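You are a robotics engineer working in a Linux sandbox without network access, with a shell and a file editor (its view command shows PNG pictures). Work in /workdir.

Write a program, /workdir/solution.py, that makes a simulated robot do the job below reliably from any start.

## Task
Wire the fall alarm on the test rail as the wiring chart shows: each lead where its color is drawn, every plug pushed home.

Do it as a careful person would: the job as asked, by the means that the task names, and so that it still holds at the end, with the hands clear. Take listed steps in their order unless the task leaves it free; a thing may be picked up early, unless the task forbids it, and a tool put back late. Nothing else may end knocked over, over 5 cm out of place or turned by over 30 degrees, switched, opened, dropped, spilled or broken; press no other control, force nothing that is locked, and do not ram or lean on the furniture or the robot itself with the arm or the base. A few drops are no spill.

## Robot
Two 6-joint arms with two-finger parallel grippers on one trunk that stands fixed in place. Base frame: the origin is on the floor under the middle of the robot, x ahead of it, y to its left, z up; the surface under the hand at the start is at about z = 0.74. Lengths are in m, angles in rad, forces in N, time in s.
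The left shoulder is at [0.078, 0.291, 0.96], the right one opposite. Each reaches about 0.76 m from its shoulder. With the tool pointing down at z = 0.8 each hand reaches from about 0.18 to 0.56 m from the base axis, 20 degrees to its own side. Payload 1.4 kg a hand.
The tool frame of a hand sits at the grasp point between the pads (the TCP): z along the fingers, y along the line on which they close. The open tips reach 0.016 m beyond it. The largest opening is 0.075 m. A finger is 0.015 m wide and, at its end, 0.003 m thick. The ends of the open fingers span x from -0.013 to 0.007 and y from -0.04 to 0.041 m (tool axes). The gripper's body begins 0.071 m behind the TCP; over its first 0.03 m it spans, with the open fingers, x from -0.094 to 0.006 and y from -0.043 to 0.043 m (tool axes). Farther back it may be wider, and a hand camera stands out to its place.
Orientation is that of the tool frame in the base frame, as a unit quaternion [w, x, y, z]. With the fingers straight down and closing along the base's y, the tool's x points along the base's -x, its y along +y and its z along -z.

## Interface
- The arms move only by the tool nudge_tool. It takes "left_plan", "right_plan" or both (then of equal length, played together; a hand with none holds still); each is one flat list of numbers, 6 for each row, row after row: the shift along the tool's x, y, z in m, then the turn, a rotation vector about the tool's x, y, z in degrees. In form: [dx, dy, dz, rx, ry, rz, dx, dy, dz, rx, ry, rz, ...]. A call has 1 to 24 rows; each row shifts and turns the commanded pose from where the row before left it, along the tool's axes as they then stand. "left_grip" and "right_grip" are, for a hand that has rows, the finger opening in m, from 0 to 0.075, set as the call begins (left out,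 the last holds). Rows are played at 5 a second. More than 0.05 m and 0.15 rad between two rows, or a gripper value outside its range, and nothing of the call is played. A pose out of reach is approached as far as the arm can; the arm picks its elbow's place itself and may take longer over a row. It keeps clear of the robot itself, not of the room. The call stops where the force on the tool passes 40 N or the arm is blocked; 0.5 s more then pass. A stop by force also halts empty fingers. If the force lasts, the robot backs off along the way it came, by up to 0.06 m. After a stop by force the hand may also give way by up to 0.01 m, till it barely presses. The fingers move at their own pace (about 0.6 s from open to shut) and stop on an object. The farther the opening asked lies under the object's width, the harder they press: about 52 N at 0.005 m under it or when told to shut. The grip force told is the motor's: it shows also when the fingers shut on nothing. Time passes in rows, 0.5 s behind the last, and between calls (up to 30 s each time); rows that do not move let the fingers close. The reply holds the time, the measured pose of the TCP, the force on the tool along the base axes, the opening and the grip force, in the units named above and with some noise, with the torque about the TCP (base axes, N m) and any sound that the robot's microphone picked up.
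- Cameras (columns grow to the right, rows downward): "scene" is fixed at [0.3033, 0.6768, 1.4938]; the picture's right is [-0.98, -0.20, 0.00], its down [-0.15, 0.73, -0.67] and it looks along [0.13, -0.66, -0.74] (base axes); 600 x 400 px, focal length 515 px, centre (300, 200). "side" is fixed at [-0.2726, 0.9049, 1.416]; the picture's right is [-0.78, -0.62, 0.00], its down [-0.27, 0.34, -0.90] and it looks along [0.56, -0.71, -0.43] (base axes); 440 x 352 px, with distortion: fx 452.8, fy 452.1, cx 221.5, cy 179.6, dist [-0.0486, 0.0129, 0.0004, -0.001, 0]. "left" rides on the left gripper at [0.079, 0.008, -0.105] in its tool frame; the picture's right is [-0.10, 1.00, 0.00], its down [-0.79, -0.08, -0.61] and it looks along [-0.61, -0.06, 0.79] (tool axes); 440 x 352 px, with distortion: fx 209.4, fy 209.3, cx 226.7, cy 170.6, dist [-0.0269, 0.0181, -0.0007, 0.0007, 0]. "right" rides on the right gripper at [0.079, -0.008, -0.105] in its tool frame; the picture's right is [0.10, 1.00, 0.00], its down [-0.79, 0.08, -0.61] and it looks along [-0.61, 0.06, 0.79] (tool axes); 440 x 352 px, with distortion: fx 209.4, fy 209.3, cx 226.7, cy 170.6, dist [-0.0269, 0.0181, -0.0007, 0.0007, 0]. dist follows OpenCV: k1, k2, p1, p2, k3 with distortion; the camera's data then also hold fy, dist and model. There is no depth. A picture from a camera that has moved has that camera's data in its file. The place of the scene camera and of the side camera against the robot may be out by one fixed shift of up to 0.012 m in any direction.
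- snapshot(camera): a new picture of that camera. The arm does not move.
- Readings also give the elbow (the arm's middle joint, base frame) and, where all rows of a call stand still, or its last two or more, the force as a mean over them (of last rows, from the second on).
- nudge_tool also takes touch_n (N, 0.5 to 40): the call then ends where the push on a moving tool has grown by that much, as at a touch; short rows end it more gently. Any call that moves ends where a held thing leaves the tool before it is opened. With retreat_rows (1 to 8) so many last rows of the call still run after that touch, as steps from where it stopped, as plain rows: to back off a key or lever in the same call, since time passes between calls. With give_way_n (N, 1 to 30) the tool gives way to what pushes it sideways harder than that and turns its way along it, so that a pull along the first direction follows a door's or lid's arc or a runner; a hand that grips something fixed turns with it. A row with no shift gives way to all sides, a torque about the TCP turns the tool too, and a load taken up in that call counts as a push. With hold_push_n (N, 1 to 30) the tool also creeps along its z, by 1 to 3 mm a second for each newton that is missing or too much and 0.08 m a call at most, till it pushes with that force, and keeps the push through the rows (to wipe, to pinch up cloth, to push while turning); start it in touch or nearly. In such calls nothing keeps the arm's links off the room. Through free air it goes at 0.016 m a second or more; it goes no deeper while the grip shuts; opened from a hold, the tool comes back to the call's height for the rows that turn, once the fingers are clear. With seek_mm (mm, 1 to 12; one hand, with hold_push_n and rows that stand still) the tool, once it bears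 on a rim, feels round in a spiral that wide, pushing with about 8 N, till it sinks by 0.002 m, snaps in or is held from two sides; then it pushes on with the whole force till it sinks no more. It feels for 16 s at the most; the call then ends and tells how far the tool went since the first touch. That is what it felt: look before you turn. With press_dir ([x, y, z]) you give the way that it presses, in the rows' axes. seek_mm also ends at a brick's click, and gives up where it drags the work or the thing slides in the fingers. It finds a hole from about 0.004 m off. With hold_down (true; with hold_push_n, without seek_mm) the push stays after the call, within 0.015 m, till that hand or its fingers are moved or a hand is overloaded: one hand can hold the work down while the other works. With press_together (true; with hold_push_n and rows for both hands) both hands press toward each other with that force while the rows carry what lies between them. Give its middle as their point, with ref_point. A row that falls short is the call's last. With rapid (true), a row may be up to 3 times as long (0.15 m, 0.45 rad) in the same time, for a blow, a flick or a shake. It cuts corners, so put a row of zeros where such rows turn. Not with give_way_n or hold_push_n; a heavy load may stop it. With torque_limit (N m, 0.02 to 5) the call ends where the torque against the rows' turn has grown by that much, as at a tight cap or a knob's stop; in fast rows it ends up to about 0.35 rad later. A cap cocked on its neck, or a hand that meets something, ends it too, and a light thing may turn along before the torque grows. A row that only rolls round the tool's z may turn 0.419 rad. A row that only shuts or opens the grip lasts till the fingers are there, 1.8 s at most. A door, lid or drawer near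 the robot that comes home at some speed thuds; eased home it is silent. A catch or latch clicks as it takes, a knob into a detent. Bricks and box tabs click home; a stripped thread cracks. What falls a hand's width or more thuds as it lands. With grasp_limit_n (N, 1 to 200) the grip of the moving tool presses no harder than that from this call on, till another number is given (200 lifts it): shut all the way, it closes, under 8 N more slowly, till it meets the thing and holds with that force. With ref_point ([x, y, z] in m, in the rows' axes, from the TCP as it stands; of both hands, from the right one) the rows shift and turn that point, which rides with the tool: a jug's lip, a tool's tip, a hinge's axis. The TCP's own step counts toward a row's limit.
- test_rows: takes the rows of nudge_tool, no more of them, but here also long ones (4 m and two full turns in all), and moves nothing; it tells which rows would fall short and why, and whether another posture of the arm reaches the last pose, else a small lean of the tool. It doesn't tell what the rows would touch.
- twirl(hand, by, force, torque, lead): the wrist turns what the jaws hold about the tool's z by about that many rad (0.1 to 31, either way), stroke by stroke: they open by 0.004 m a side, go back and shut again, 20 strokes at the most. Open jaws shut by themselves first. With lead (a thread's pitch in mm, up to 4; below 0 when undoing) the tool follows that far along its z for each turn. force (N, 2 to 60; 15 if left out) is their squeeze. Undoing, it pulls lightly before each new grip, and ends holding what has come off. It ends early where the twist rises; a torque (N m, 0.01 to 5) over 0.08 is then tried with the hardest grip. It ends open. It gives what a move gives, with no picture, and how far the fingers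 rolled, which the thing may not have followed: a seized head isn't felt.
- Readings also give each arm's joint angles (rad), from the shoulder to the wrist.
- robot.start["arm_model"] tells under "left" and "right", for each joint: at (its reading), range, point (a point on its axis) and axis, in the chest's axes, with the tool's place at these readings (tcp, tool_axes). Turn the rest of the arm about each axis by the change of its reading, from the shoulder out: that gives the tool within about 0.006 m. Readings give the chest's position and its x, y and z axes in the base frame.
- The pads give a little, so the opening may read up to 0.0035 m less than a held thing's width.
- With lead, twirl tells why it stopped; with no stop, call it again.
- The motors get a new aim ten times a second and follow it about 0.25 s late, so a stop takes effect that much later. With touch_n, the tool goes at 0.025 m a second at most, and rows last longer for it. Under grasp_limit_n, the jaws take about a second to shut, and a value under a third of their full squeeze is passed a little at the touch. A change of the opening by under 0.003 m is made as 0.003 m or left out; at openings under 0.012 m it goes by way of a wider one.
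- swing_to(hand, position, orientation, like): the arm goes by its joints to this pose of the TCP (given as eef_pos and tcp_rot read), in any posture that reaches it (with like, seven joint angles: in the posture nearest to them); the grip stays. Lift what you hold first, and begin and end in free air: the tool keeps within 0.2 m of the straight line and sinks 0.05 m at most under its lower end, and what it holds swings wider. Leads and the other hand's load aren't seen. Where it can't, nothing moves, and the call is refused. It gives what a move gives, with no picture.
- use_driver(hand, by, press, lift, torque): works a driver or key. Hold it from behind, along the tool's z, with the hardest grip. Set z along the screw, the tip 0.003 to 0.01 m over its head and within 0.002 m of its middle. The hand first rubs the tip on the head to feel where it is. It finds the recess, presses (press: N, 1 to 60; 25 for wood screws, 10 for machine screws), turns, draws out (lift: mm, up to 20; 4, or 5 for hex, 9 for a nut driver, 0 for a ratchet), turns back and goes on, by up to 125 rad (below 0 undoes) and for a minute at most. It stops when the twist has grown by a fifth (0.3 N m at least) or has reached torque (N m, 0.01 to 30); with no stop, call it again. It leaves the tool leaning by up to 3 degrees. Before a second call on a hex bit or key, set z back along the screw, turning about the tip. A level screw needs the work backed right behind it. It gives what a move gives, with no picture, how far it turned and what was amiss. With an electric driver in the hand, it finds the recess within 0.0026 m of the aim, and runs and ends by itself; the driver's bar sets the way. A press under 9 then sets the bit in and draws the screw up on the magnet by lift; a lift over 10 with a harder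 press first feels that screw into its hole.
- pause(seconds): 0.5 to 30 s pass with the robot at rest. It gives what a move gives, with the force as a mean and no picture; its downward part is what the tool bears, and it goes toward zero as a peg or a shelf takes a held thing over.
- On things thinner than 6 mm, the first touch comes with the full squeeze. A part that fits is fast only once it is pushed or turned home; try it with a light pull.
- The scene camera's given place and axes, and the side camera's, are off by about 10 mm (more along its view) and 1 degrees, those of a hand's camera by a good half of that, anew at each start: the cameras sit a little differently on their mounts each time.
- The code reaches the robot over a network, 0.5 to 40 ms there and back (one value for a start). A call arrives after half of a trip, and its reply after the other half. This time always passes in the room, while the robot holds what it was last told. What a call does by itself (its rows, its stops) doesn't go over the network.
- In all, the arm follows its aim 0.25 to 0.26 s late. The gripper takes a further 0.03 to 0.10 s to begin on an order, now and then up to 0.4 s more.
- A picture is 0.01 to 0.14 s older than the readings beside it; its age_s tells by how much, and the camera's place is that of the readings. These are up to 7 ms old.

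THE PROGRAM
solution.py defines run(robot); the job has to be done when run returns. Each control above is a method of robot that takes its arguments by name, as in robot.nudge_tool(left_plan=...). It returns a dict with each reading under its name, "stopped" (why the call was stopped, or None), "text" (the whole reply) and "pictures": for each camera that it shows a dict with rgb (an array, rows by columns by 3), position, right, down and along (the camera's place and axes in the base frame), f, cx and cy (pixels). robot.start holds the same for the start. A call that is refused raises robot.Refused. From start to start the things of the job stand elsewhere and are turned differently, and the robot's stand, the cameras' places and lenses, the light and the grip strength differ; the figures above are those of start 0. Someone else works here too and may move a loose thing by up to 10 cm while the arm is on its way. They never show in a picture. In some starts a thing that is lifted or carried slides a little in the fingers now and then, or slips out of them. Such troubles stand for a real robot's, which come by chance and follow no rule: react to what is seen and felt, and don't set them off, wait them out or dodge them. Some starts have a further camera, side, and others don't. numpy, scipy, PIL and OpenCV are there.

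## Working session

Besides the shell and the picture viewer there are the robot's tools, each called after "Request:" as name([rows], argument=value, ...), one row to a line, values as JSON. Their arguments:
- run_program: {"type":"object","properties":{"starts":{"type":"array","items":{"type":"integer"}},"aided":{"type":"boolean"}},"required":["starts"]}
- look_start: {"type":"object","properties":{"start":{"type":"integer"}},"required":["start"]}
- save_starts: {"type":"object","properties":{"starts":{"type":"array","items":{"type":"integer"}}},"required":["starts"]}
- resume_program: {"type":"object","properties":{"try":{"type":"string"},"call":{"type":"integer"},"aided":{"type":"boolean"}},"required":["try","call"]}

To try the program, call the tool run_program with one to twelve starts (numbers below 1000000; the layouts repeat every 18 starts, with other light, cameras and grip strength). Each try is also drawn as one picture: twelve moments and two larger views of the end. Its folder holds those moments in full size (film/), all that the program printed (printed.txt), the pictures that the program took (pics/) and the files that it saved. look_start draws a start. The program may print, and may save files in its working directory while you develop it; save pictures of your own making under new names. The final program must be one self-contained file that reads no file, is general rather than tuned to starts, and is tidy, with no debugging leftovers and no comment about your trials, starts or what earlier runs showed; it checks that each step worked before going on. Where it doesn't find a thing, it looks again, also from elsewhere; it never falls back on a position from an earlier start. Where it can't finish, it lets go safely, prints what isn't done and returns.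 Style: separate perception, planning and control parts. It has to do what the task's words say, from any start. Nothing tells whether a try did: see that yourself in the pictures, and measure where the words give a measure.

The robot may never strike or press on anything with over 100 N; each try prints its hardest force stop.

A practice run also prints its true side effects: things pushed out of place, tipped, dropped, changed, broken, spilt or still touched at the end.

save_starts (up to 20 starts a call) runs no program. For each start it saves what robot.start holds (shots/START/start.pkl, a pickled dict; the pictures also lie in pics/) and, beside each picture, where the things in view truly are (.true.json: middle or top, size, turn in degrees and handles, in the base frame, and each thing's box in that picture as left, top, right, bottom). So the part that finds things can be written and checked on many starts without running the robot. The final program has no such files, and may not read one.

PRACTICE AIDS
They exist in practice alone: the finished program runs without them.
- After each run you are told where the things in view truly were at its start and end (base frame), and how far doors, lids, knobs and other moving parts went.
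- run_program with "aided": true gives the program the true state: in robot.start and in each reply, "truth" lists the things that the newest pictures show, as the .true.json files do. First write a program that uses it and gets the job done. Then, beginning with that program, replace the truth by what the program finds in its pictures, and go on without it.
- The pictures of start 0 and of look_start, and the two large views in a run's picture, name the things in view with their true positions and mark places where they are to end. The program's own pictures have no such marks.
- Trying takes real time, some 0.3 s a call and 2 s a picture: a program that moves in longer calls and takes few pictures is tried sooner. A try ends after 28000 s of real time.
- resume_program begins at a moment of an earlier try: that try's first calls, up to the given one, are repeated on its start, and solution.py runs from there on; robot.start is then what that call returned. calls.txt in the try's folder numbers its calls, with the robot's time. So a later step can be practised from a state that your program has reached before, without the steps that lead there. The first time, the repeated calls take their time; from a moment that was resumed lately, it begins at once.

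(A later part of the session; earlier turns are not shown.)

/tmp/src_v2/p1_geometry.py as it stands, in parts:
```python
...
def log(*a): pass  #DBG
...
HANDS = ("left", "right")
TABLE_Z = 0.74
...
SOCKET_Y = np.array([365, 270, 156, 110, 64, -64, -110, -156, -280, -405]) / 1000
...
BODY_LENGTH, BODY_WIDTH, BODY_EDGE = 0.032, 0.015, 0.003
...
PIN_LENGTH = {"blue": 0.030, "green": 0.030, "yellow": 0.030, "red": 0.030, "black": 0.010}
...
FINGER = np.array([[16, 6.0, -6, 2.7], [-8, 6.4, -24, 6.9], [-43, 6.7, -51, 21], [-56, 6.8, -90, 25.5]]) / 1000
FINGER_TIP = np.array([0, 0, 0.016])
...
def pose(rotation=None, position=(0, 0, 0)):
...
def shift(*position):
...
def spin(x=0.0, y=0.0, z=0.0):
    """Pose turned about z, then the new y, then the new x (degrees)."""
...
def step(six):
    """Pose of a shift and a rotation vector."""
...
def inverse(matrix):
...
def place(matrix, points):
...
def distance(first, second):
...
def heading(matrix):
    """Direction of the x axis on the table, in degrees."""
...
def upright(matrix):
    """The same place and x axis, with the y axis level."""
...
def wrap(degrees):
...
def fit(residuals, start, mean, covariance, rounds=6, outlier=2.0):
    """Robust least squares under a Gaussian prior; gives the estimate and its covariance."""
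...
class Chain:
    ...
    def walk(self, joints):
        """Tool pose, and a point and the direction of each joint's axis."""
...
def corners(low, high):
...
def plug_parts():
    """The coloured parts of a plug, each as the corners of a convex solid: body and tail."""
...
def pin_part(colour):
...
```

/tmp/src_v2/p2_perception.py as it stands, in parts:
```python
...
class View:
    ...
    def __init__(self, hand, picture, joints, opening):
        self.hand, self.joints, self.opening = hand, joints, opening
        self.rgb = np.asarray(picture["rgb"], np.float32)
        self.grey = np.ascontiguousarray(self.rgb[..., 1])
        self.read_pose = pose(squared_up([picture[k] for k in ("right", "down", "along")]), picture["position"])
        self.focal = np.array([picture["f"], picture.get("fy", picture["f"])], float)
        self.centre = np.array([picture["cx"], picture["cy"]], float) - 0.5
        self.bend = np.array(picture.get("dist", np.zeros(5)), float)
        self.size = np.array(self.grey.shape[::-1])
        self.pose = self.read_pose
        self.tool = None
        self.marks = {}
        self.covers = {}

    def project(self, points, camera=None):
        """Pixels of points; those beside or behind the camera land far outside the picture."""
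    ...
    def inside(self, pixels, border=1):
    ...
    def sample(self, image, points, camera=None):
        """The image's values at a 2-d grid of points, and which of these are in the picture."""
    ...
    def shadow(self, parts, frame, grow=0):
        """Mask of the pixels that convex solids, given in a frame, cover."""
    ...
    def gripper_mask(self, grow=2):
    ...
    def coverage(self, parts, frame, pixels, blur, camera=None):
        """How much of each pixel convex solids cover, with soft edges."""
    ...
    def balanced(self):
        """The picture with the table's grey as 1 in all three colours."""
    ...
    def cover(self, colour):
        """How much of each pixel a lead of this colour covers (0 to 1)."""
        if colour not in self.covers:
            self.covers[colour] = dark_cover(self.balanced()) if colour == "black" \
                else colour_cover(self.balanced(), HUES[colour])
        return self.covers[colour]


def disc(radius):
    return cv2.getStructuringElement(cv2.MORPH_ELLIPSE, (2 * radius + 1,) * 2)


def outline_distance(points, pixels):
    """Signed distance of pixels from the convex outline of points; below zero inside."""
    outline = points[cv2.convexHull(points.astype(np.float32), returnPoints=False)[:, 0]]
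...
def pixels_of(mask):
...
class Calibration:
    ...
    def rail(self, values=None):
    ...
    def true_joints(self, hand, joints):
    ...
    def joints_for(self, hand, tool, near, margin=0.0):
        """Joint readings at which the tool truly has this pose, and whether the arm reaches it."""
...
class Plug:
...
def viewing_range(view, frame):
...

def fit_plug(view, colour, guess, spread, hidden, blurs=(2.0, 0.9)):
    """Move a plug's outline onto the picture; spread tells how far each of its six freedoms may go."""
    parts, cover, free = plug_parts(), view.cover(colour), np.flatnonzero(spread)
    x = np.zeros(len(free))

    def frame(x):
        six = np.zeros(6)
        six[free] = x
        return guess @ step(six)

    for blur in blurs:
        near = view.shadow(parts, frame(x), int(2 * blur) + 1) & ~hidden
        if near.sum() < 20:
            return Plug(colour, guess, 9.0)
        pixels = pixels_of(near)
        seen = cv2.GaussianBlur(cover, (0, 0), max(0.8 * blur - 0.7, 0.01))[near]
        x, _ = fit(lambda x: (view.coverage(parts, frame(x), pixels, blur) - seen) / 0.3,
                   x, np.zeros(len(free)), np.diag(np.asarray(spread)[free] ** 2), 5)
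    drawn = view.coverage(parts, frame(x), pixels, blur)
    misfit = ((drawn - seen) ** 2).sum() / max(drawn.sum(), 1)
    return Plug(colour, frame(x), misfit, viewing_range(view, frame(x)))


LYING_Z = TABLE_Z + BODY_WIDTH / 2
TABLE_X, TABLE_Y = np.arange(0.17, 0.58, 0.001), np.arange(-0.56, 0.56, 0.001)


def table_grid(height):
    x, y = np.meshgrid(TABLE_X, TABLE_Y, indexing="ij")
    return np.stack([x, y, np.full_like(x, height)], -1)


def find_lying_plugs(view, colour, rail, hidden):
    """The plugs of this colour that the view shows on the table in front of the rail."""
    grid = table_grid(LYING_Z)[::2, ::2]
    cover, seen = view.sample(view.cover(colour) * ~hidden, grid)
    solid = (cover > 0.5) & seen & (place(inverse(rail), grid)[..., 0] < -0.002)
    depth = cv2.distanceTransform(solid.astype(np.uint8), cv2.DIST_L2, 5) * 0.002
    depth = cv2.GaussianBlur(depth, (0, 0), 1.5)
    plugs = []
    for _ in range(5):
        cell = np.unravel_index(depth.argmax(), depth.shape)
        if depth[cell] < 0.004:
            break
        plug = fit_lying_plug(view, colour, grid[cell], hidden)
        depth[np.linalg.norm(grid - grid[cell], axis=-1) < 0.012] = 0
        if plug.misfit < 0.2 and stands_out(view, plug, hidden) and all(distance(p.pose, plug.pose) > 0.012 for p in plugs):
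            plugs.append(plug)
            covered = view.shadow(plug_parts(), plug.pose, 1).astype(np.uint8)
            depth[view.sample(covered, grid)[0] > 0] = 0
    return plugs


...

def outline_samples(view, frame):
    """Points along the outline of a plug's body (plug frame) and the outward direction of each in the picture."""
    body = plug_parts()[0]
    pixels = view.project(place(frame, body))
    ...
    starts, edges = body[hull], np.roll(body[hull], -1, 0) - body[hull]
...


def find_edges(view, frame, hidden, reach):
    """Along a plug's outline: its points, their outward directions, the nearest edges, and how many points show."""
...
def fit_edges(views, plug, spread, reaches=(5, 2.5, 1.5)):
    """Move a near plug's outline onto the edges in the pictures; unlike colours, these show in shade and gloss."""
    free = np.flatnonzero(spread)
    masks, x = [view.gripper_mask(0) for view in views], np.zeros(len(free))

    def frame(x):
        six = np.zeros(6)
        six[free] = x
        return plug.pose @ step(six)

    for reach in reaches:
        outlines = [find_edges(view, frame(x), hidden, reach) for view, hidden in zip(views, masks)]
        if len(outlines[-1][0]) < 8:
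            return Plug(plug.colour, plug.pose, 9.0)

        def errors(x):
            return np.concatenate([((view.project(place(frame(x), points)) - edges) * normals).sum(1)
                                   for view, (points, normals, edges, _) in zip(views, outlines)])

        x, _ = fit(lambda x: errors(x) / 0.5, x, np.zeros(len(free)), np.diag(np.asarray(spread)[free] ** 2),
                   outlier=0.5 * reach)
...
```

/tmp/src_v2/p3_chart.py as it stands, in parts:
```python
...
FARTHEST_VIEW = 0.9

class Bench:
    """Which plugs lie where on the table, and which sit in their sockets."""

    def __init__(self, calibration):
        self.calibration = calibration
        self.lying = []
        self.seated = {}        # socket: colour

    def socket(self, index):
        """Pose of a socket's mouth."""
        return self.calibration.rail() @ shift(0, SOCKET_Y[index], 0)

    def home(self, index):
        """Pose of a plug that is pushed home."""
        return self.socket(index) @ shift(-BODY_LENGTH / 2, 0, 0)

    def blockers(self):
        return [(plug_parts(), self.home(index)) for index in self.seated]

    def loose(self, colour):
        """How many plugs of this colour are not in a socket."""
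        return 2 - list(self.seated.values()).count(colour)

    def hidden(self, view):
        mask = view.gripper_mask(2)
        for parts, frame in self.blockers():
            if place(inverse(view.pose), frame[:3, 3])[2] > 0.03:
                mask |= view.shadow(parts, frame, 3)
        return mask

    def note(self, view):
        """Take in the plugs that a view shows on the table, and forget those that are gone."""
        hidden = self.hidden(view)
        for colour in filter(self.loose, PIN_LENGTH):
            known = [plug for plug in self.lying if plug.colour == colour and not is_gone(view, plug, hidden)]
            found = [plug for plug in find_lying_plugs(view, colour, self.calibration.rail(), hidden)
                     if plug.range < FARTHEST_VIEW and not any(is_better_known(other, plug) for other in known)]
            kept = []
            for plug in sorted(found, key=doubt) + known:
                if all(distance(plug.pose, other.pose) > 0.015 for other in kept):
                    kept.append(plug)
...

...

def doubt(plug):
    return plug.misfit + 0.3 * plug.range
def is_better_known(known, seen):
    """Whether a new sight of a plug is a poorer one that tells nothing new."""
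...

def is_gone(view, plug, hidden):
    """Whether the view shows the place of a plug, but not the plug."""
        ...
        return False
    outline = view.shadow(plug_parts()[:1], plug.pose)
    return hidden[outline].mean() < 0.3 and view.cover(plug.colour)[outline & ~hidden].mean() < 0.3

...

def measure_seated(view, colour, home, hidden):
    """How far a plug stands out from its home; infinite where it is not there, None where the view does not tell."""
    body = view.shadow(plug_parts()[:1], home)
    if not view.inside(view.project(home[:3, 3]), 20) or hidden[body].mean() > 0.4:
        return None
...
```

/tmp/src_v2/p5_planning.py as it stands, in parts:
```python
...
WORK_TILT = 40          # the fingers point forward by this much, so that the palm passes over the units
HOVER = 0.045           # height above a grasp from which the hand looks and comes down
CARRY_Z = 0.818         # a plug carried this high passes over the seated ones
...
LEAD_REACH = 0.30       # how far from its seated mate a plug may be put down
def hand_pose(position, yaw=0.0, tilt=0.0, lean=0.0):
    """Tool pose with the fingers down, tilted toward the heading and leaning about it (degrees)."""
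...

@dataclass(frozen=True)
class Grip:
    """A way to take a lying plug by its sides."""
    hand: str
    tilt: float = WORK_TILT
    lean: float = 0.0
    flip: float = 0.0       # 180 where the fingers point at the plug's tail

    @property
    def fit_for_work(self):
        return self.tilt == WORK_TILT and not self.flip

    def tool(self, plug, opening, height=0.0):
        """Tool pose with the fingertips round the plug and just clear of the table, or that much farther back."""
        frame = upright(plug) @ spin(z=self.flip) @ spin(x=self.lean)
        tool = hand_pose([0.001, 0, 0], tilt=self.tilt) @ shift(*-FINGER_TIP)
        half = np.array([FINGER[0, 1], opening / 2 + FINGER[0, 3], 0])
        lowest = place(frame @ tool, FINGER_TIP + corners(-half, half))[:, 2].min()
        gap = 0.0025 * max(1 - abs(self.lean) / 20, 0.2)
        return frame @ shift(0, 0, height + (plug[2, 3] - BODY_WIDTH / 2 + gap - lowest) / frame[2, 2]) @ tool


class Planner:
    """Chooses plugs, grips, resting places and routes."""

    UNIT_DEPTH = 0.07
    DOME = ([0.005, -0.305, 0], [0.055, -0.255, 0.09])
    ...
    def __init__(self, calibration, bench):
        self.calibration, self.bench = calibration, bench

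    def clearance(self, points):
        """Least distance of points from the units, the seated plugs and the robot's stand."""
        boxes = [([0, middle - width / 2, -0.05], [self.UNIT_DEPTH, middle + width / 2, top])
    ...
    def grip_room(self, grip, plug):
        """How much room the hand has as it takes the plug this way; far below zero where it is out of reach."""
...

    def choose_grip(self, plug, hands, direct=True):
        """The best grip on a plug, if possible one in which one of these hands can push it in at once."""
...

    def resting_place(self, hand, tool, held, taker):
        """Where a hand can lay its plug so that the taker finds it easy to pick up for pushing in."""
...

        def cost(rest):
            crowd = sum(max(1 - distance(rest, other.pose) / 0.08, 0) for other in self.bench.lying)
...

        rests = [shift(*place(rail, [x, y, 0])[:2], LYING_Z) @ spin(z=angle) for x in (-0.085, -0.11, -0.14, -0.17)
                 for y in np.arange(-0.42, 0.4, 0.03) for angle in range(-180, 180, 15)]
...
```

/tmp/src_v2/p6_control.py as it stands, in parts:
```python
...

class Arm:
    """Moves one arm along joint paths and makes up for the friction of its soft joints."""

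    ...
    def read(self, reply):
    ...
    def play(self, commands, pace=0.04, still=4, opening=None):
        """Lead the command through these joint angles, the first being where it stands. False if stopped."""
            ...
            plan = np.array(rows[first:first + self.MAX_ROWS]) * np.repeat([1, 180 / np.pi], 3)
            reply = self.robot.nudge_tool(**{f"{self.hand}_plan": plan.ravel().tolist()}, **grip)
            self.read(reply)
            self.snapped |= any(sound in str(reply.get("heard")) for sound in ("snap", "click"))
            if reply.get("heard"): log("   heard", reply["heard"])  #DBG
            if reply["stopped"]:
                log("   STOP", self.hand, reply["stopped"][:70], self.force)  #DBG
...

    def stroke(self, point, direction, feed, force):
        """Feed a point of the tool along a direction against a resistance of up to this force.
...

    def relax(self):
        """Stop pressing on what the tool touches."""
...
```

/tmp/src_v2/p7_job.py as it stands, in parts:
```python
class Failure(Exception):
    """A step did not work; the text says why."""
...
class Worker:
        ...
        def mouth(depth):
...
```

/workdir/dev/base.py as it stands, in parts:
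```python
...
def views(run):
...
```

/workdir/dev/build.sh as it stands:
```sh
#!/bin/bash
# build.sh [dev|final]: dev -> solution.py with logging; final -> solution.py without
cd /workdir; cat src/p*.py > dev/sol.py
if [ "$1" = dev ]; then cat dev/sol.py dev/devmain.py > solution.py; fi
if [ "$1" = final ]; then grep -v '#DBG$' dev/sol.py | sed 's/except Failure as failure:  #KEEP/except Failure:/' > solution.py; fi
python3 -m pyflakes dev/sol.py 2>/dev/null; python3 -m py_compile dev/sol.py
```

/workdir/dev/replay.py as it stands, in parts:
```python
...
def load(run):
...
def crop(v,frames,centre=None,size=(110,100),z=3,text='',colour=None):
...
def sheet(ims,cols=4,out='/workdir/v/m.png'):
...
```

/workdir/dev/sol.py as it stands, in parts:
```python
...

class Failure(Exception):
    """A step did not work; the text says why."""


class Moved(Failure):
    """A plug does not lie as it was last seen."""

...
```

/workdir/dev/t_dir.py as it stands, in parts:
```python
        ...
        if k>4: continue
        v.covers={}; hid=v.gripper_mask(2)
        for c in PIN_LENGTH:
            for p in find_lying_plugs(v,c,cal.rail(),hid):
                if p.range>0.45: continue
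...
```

```bash
cd /workdir; python3 dev/t_dir.py; python3 - <<'E'
s=open('src/p2_perception.py').read()
s=s.replace('''        self.tool = None
        self.marks = {}
''','''        self.tool = None
        self.hidden = None      # mask of what the hand and the seated plugs hide
        self.marks = {}
''')
s=s.replace('''        return self.covers[colour]


def disc''','''        return self.covers[colour]

    def veiled(self, colour):
        """Mask of where a plug of this colour might be hidden, by other leads too."""
        others = np.max([self.cover(other) for other in PIN_LENGTH if other != colour], axis=0)
        return self.hidden | ((others > 0.5) & (self.cover(colour) < 0.5))


def disc''')
a=s.index("def fit_plug("); b=s.index("LYING_Z =")
s=s[:a]+'''def plug_coverage(view, colour, frame, pixels, blur):
    """How much of each pixel a plug's colour covers; a pin that points at the camera hides some of it."""
    drawn = view.coverage(plug_parts(), frame, pixels, blur)
    sight = place(inverse(frame), view.pose[:3, 3])
    if sight[0] > 0.4 * np.linalg.norm(sight):
        return drawn * (1 - view.coverage([pin_part(colour)], frame, pixels, blur))
    return drawn


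def moved(frame, free, amounts):
    """A frame after a step in some of its six freedoms."""
    six = np.zeros(6)
    six[free] = amounts
    return frame @ step(six)


def fit_plug(views, plug, spread, blurs=(2.0, 0.9)):
    """Move a plug's shape onto its colour in the pictures; spread tells how far each of its six freedoms may go."""
    colour, free = plug.colour, np.flatnonzero(spread)
    masks, x = [view.veiled(colour) for view in views], np.zeros(len(free))
    for blur in blurs:
        areas = [view.shadow(plug_parts(), moved(plug.pose, free, x), int(2 * blur) + 1) for view in views]
        if any((area & ~mask).sum() < max(20, 0.4 * area.sum()) for area, mask in zip(areas, masks)):
            return Plug(colour, plug.pose, 9.0)
        pixels = [pixels_of(area & ~mask) for area, mask in zip(areas, masks)]
        seen = [cv2.GaussianBlur(view.cover(colour), (0, 0), max(0.8 * blur - 0.7, 0.01))[area & ~mask]
                for view, area, mask in zip(views, areas, masks)]

        def drawn(x):
            return [plug_coverage(view, colour, moved(plug.pose, free, x), own, blur) for view, own in zip(views, pixels)]

        x, _ = fit(lambda x: (np.concatenate(drawn(x)) - np.concatenate(seen)) / 0.3,
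                   x, np.zeros(len(free)), np.diag(np.asarray(spread)[free] ** 2), 5)
    misfit = max(((model - image) ** 2).sum() / max(model.sum(), 1) for model, image in zip(drawn(x), seen))
    frame = moved(plug.pose, free, x)
    return Plug(colour, frame, misfit, viewing_range(views[-1], frame))


'''+s[b:]
a=s.index("def find_lying_plugs("); b=s.index("def outline_samples")
s=s[:a]+'''def find_lying_plugs(view, colour, rail):
    """The plugs of this colour that the view shows on the table in front of the rail."""
    grid = table_grid(LYING_Z)[::2, ::2]
    cover, seen = view.sample(view.cover(colour) * ~view.hidden, grid)
    solid = (cover > 0.5) & seen & (place(inverse(rail), grid)[..., 0] < -0.002)
    depth = cv2.distanceTransform(solid.astype(np.uint8), cv2.DIST_L2, 5) * 0.002
    depth = cv2.GaussianBlur(depth, (0, 0), 1.5)
    plugs = []
    for _ in range(5):
        cell = np.unravel_index(depth.argmax(), depth.shape)
        if depth[cell] < 0.004:
            break
        plug = fit_lying_plug(view, colour, grid[cell])
        depth[np.linalg.norm(grid - grid[cell], axis=-1) < 0.012] = 0
        if plug.misfit < 0.2 and stands_out(view, plug) and all(distance(p.pose, plug.pose) > 0.012 for p in plugs):
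            plugs.append(plug)
            covered = view.shadow(plug_parts(), plug.pose, 1).astype(np.uint8)
            depth[view.sample(covered, grid)[0] > 0] = 0
    return plugs


def stands_out(view, plug):
    """Whether a plug has light table around it, unlike a chance patch of something large and dark."""
    inner, outer = (view.shadow(plug_parts(), plug.pose, grow) for grow in (2, 7))
    around = outer & ~inner & ~view.hidden
    return around.sum() > 20 and np.percentile(view.balanced()[around].max(1), 25) > 0.5


def fit_lying_plug(view, colour, position):
    """The best plug near a place on the table, whichever way it points."""
    flat = [0.01, 0.01, 0, 0, 0, 0.5]
    guesses = [shift(*position) @ spin(z=angle) for angle in range(0, 180, 20)]
    near = view.shadow([corners([-0.02, -0.02, -0.008], [0.02, 0.02, 0.008])], guesses[0]) & ~view.veiled(colour)
    pixels, seen = pixels_of(near), view.cover(colour)[near]
    if len(pixels) < 20:
        return Plug(colour, guesses[0], 9.0)
    guesses.sort(key=lambda g: ((view.coverage(plug_parts()[:1], g, pixels, 1.5) - seen) ** 2).sum())
    best = min((fit_plug([view], Plug(colour, guess), flat) for guess in guesses[:2]), key=lambda p: p.misfit)
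    other = fit_plug([view], Plug(colour, best.pose @ spin(z=180)), flat, blurs=(0.9,))
    return max((best, other), key=lambda plug: tail_evidence(view, plug) - 5 * plug.misfit)


def tail_evidence(view, plug):
    """How much more of the lead's colour shows behind a plug than before it (-1 to 1)."""
    along = BODY_LENGTH / 2 + np.arange(0.004, 0.0161, 0.002)
    veiled, shares = view.veiled(plug.colour).astype(np.uint8), []
    for side in (-1, 1):
        points = place(plug.pose, np.c_[side * along, 0 * along, 0 * along])[None]
        cover, seen = view.sample(view.cover(plug.colour), points)
        shares.append(np.where(seen & (view.sample(veiled, points)[0] == 0), cover, 0.5).mean())
    return shares[0] - shares[1]


'''+s[b:]
a=s.index("    free = np.flatnonzero(spread)\n    masks, x = [view.gripper_mask(0)")
s=s[:a]+'''    free = np.flatnonzero(spread)
    masks, x = [view.gripper_mask(0) for view in views], np.zeros(len(free))
    for reach in reaches:
        outlines = [find_edges(view, moved(plug.pose, free, x), hidden, reach) for view, hidden in zip(views, masks)]
        if len(outlines[-1][0]) < 8:
            return Plug(plug.colour, plug.pose, 9.0)

        def errors(x):
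            frame = moved(plug.pose, free, x)
            return np.concatenate([((view.project(place(frame, points)) - edges) * normals).sum(1)
                                   for view, (points, normals, edges, _) in zip(views, outlines)])

        x, _ = fit(lambda x: errors(x) / 0.5, x, np.zeros(len(free)), np.diag(np.asarray(spread)[free] ** 2),
                   outlier=0.5 * reach)
    misfit = 1 - (np.abs(errors(x)) < 0.8).sum() / sum(outline[3] for outline in outlines)
    frame = moved(plug.pose, free, x)
    return Plug(plug.colour, frame, misfit, viewing_range(views[-1], frame))
'''
s=s.replace('''        others = np.max([self.cover(other) for other in PIN_LENGTH if other != colour], axis=0)
        return self.hidden | ((others > 0.5) & (self.cover(colour) < 0.5))
''','''        if ("others", colour) not in self.covers:
            others = np.max([self.cover(other) for other in PIN_LENGTH if other != colour], axis=0)
            self.covers["others", colour] = (others > 0.5) & (self.cover(colour) < 0.5)
        return self.hidden | self.covers["others", colour]
''')
open('src/p2_perception.py','w').write(s)
t=open('dev/t_dir.py').read().replace("hid=v.gripper_mask(2)","v.hidden=v.gripper_mask(2)").replace("cal.rail(),hid)","cal.rail())")
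open('dev/t_dir.py','w').write(t)
E
dev/build.sh; time python3 dev/t_dir.py
```

```text
160 false [(0, 'r', 2, 'black', np.float64(0.09), np.float64(0.29)), (3, 'l', 3, 'black', np.float64(0.1), np.float64(0.32))]
bad dir [(2, 'l', 0, 'blue', -163, np.float64(0.1), np.float64(0.29), 0)]
160 false [(0, 'r', 2, 'black', np.float64(0.09), np.float64(0.29)), (3, 'l', 3, 'black', np.float64(0.1), np.float64(0.32))]
bad dir [(2, 'l', 0, 'blue', -163, np.float64(0.1), np.float64(0.29), 0)]
real	0m51.610s
user	0m49.635s
sys	0m2.231s
```

```bash
cd /workdir; cat > /tmp/a.py <<'E'
import sys; sys.path.insert(0,'/workdir/dev')
from replay import *
from sol import *
import pickle
D=pickle.load(open('/tmp/v8.pkl','rb')); R=pickle.load(open('/tmp/plugs.pkl','rb'))
ims=[]
for n,h,k,c,d,p in R:
    if np.linalg.norm(d[:2])>=0.02 or abs(d[5])>0.35:
        v=D[n][1][h][k][0]; ims.append(crop(v,[p.pose],size=(100,100),z=4,text=f'{n}{h}{k}',colour=c))
sheet(ims,3)
print(np.percentile([r[5].misfit for r in R],[10,50,90,99]))
E
python3 /tmp/a.py
```

```text
[0.01981942 0.03090391 0.04528602 0.09810988]
```

View /workdir/v/m.png

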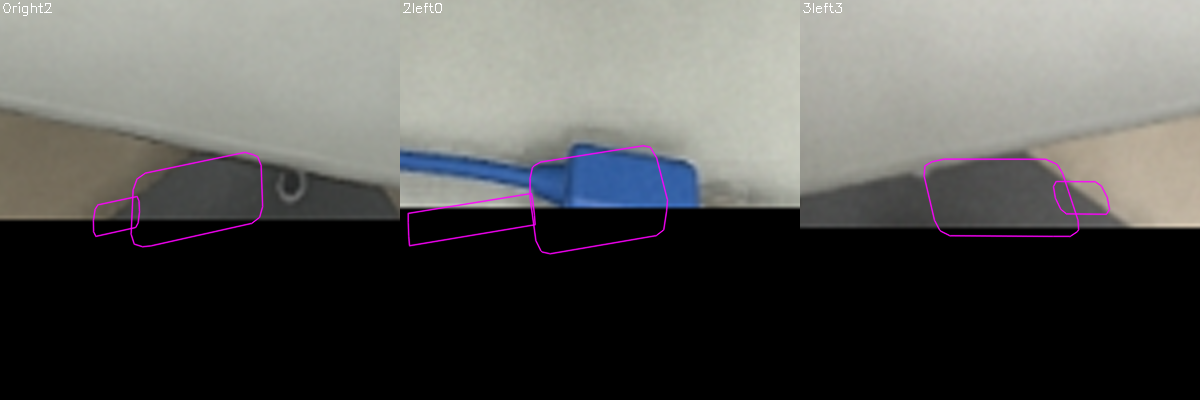

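```bash
cd /workdir; python3 - <<'E'
s=open('src/p2_perception.py').read()
s=s.replace('''    """Whether a plug has light table around it, unlike a chance patch of something large and dark."""
    inner, outer = (view.shadow(plug_parts(), plug.pose, grow) for grow in (2, 7))
    around = outer & ~inner & ~view.hidden
    return around.sum() > 20 and np.percentile(view.balanced()[around].max(1), 25) > 0.5
''','''    """Whether a plug shows whole and has light table around it, unlike a chance patch of something large and dark."""
    inner, outer = (view.shadow(plug_parts(), plug.pose, grow) for grow in (2, 7))
    around = outer & ~inner & ~view.hidden
    return (view.inside(view.project(place(plug.pose, plug_parts()[0])), 2).all() and around.sum() > 20
            and np.percentile(view.balanced()[around].max(1), 25) > 0.5)
''')
s=s.replace('''TABLE_X, TABLE_Y = np.arange(0.17, 0.58, 0.001), np.arange(-0.56, 0.56, 0.001)


def table_grid(height):
    x, y = np.meshgrid(TABLE_X, TABLE_Y, indexing="ij")
    return np.stack([x, y, np.full_like(x, height)], -1)
''','''TABLE_CELL = 0.002
TABLE_GRID = np.stack(np.meshgrid(np.arange(0.17, 0.58, TABLE_CELL), np.arange(-0.6, 0.6, TABLE_CELL), [LYING_Z],
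                                  indexing="ij"), -1)[:, :, 0]
''')
a=s.index("    grid = table_grid(LYING_Z)[::2, ::2]"); b=s.index("def stands_out")
s=s[:a]+s[a:b].replace("    grid = table_grid(LYING_Z)[::2, ::2]\n","").replace("grid","TABLE_GRID").replace("* 0.002\n","* TABLE_CELL\n")+s[b:]
open('src/p2_perception.py','w').write(s)

s=open('src/p3_chart.py').read()
a=s.index("class Bench:"); b=s.index("def doubt(")
s=s[:a]+'''class Bench:
    """Which plugs and leads lie where on the table, and which plugs sit in their sockets."""

    def __init__(self, calibration):
        self.calibration = calibration
        self.lying = []
        self.seated = {}        # socket: colour
        self.proud = {}         # socket: how far its plug stands out, where it is not known to be home
        self.leads = {colour: np.zeros(TABLE_GRID.shape[:2], np.float32) for colour in PIN_LENGTH}

    def socket(self, index):
        """Pose of a socket's mouth."""
        return self.calibration.rail() @ shift(0, SOCKET_Y[index], 0)

    def home(self, index):
        """Pose of a plug that is pushed home."""
        return self.socket(index) @ shift(-BODY_LENGTH / 2, 0, 0)

    def blockers(self):
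        return [(plug_parts(), self.home(index)) for index in self.seated]

    def loose(self, colour):
        """How many plugs of this colour are not in a socket."""
        return 2 - list(self.seated.values()).count(colour)

    def vacate(self, socket):
        self.seated.pop(socket, None)
        self.proud.pop(socket, None)

    def hidden(self, view):
        mask = view.gripper_mask(2)
        for parts, frame in self.blockers():
            if place(inverse(view.pose), frame[:3, 3])[2] > 0.03:
                mask |= view.shadow(parts, frame, 3)
        return mask

    def note(self, view):
        """Take in the plugs and leads that a view shows on the table, and forget those that are gone."""
        view.hidden = self.hidden(view)
        covered, seen = view.sample(view.hidden.astype(np.uint8), TABLE_GRID)
        sight = view.pose[:3, 3] - TABLE_GRID
        seen &= (covered == 0) & (sight[..., 2] > 0.6 * np.linalg.norm(sight, axis=-1))
        for colour, lead in self.leads.items():
            lead[seen] = view.sample(view.cover(colour), TABLE_GRID)[0][seen]
        for colour in filter(self.loose, PIN_LENGTH):
            known = [plug for plug in self.lying if plug.colour == colour and not is_gone(view, plug)]
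            found = [plug for plug in find_lying_plugs(view, colour, self.calibration.rail())
                     if plug.range < FARTHEST_VIEW and not any(is_better_known(other, plug) for other in known)]
            kept = []
            for plug in sorted(found, key=doubt) + known:
                if all(distance(plug.pose, other.pose) > 0.015 for other in kept):
                    kept.append(plug)
            self.lying = [plug for plug in self.lying if plug.colour != colour] + kept[:self.loose(colour) + 1]

    def clutter(self, colour, points):
        """The share of these points that leads of other colours cover."""
        cells = np.round((points[:, :2] - TABLE_GRID[0, 0, :2]) / TABLE_CELL).astype(int)
        rows, columns = np.clip(cells, 0, np.array(TABLE_GRID.shape[:2]) - 1).T
        return sum(lead[rows, columns].mean() for other, lead in self.leads.items() if other != colour)

    def nearest(self, plug, reach):
        """The known plug that this one has most likely become, or None."""
        same = [other for other in self.lying if other.colour == plug.colour and distance(other.pose, plug.pose) < reach]
        return min(same, key=lambda other: distance(other.pose, plug.pose), default=None)

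    def forget(self, plug):
        self.lying = [other for other in self.lying
                      if other.colour != plug.colour or distance(other.pose, plug.pose) > 0.015]


'''+s[b:]
s=s.replace('''def is_gone(view, plug, hidden):''','''def is_gone(view, plug):''')
s=s.replace('''    outline = view.shadow(plug_parts()[:1], plug.pose)
    return hidden[outline]''','''    outline, hidden = view.shadow(plug_parts()[:1], plug.pose), view.hidden
    return hidden[outline]''')
s=s.replace('''def measure_seated(view, colour, home, hidden):
    """How far a plug stands out from its home; infinite where it is not there, None where the view does not tell."""
    body = view.shadow(plug_parts()[:1], home)
''','''def shows_pin(view, held):
    """Whether the end of a held plug that faces the camera bears the bare pin, and not the tail."""
    frame = view.tool @ held.pose
    spot = view.shadow([pin_part(held.colour)], frame @ spin(z=180)) & view.shadow(plug_parts(), frame)
    spot = cv2.erode(spot.astype(np.uint8), disc(1)).astype(bool) & ~view.veiled(held.colour)
    log("   tail cover %.2f of %d" % (view.cover(held.colour)[spot].mean() if spot.any() else -1, spot.sum()))  #DBG
    return spot.sum() > 40 and view.cover(held.colour)[spot].mean() < 0.7


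def measure_seated(view, colour, home):
    """How far a plug stands out from its home; infinite where it is not there, None where the view does not tell."""
    body, hidden = view.shadow(plug_parts()[:1], home), view.gripper_mask(0)
''')
open('src/p3_chart.py','w').write(s)

s=open('src/p5_planning.py').read()
a=s.index("@dataclass(frozen=True)\nclass Grip"); b=s.index("class Planner:")
s=s[:a]+'''@dataclass(frozen=True)
class Grip:
    """A way to take a lying plug by its sides."""
    hand: str
    tilt: float = WORK_TILT
    lean: float = 0.0
    flip: float = 0.0       # 180 where the fingers point at the plug's tail
    along: float = 0.0      # how far from the body's middle toward the pin the fingertips close

    @property
    def fit_for_work(self):
        return self.tilt == WORK_TILT and not self.flip and not self.along

    def tool(self, plug, opening, height=0.0):
        """Tool pose with the fingertips round the plug and just clear of the table, or that much farther back."""
        frame = upright(plug) @ shift(self.along, 0, 0) @ spin(z=self.flip)
        tilt = min(self.tilt, FLATTEST_TILT - np.degrees(np.arcsin(frame[2, 0])))
        frame = frame @ spin(x=self.lean)
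        tool = hand_pose([0.001, 0, 0], tilt=tilt) @ shift(*-FINGER_TIP)
        half = np.array([FINGER[0, 1], opening / 2 + FINGER[0, 3], 0])
        lowest = place(frame @ tool, FINGER_TIP + corners(-half, half))[:, 2].min()
        floor = max(frame[2, 3] - BODY_WIDTH / 2, TABLE_Z - 0.002) + 0.0025 * max(1 - abs(self.lean) / 20, 0.2)
        return frame @ shift(0, 0, height + (floor - lowest) / frame[2, 2]) @ tool


'''+s[b:]
s=s.replace('''HOVER = 0.045  ''','''FLATTEST_TILT = 44      # any more, and the camera would touch the table
HOVER = 0.045  ''')
s=s.replace('''        self.calibration, self.bench = calibration, bench

    def clearance''','''        self.calibration, self.bench = calibration, bench
        self.dice = np.random.default_rng(0)

    def clearance''')
a=s.index("    def choose_grip("); b=s.index("    def resting_place(")
s=s[:a]+'''    def choose_grip(self, plug, hands, tangled=False):
        """The best grip on a plug, if possible one in which one of these hands can push it in at once.

        A plug with a lead across its body is better taken by its pin.
        """
        by_pin = BODY_LENGTH / 2 + PIN_LENGTH[plug.colour] / 2 + 0.003
        places = {0.0: 8 * tangled, by_pin: 4 - 4 * tangled, -0.012: 5}

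        def cost(grip):
            ready = grip.fit_for_work and grip.hand in hands
            detour = 3 + grip.flip / 60 + (grip.tilt / 20 if grip.along else abs(grip.tilt - 20) / 80)
            return (grip.lean / 8) ** 2 / 2 + places[grip.along] + (0 if ready else detour)

        grips = [Grip(*choice) for choice in itertools.product(
            dict.fromkeys([*hands, *HANDS]), (WORK_TILT, 20, 0), (0, 6, -6, 12, -12, 17, -17, 22, -22, 28, -28),
            (0, 180), places)]
        best, least = None, np.inf
        for grip in sorted(grips, key=cost):
            if cost(grip) >= least:
                break
            room = self.grip_room(grip, plug.pose)
            total = cost(grip) + (max(0.006 - room, 0) / 0.0015) ** 2
            if room > -0.002 and total < least:
                best, least = grip, total
        return best

    def lookout_over(self, hand, plug):
        """A tool pose from which the camera looks steeply down on a plug."""
        for tilt in (3, 15, 30, 45):
            tool = hand_pose(plug.pose[:3, 3], yaw=0, tilt=tilt) @ shift(0, 0, -0.14)
            tool[2, 3] = max(tool[2, 3], TABLE_Z + 0.145)
            if self.reach(hand, tool) is not None:
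                break
        return tool

'''+s[b:]
a=s.index("        def cost(rest):"); b=s.index("        rests = [shift(")
s=s[:a]+'''        footprint = np.array(list(itertools.product(np.arange(-0.03, 0.046, 0.004), np.arange(-0.016, 0.02, 0.008), [0])))

        def cost(rest):
            crowd = sum(max(1 - distance(rest, other.pose) / 0.08, 0) for other in self.bench.lying)
            stretch = sum(max(distance(rest, mate) - LEAD_REACH, 0) for mate in mates)
            return (3 * distance(rest, plug.pose) + abs(wrap(heading(rest) - heading(plug.pose))) / 200
                    + abs(heading(rest)) / 150 + 6 * crowd + 40 * stretch + 0.1 * self.dice.random()
                    + 5 * self.bench.clutter(plug.colour, place(rest, footprint)))

'''+s[b:]
open('src/p5_planning.py','w').write(s)

s=open('src/p6_control.py').read()
a=s.index("    def stroke("); b=s.index("    def relax(")
s=s[:a]+'''    def stroke(self, start, point, direction, feed, force, down):
        """Feed the tool from a pose along a direction, while a point of it presses ahead and down (N).

        The soft wrist takes up the whole force first, and the stiff joints then sweep from behind to
        ahead. The other way round, the push would pass beside the pin and wedge it.
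        """
        def ahead(way):
            return self.joints_for(shift(*way * direction) @ start)

        tool, points, axes = self.chain.walk(self.calibration.true_joints(self.hand, self.joints))
        levers = place(tool, point) - points
        brace = np.cross(axes, levers) @ (direction * force - levers[3] / levers[3, 2] * down) / self.STIFFNESS
        change = ahead(0.01) - ahead(0)
        self.side = np.where(np.abs(change) > self.FINE, np.sign(change), 0)
        slack, brief = self.SLACK * self.side, force > self.LASTING_FORCE
        behind = [ahead(-0.003) - slack + brace] * (1 if brief else 2)
        sweep = [ahead(way) + slack + brace for way in np.linspace(-0.003, feed + 0.003, 2 if brief else 9)]
        self.play([self.commanded, *behind, *sweep, ahead(feed / 2)], still=2)

'''+s[b:]
s=s.replace('''            reply = self.robot.nudge_tool(**{f"{self.hand}_plan": plan.ravel().tolist()}, **grip)
''','''            try:
                reply = self.robot.nudge_tool(**{f"{self.hand}_plan": plan.ravel().tolist()}, **grip)
            except self.robot.Refused as refusal:
                raise Failure(f"a move was refused: {refusal}") from refusal
''')
s=s.replace('''class Arm:
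''','''class Failure(Exception):
    """A step did not work; the text says why."""


class Arm:
''')
open('src/p6_control.py','w').write(s)
E
cat dev/rec.py
```

```text
"""dev only: wraps the robot and logs every call (pictures stay in pics/ too)."""
import pickle, time, numpy as np
class Rec:
    def __init__(s,robot):
        s._r=robot; s.start=robot.start; s.Refused=robot.Refused; s.log=[('start',{},robot.start)]
    def __getattr__(s,name):
        f=getattr(s._r,name)
        def g(**kw):
            r=f(**kw); s.log.append((name,kw,r)); return r
        return g
    def save(s): pickle.dump(s.log,open('log.pkl','wb'))
```

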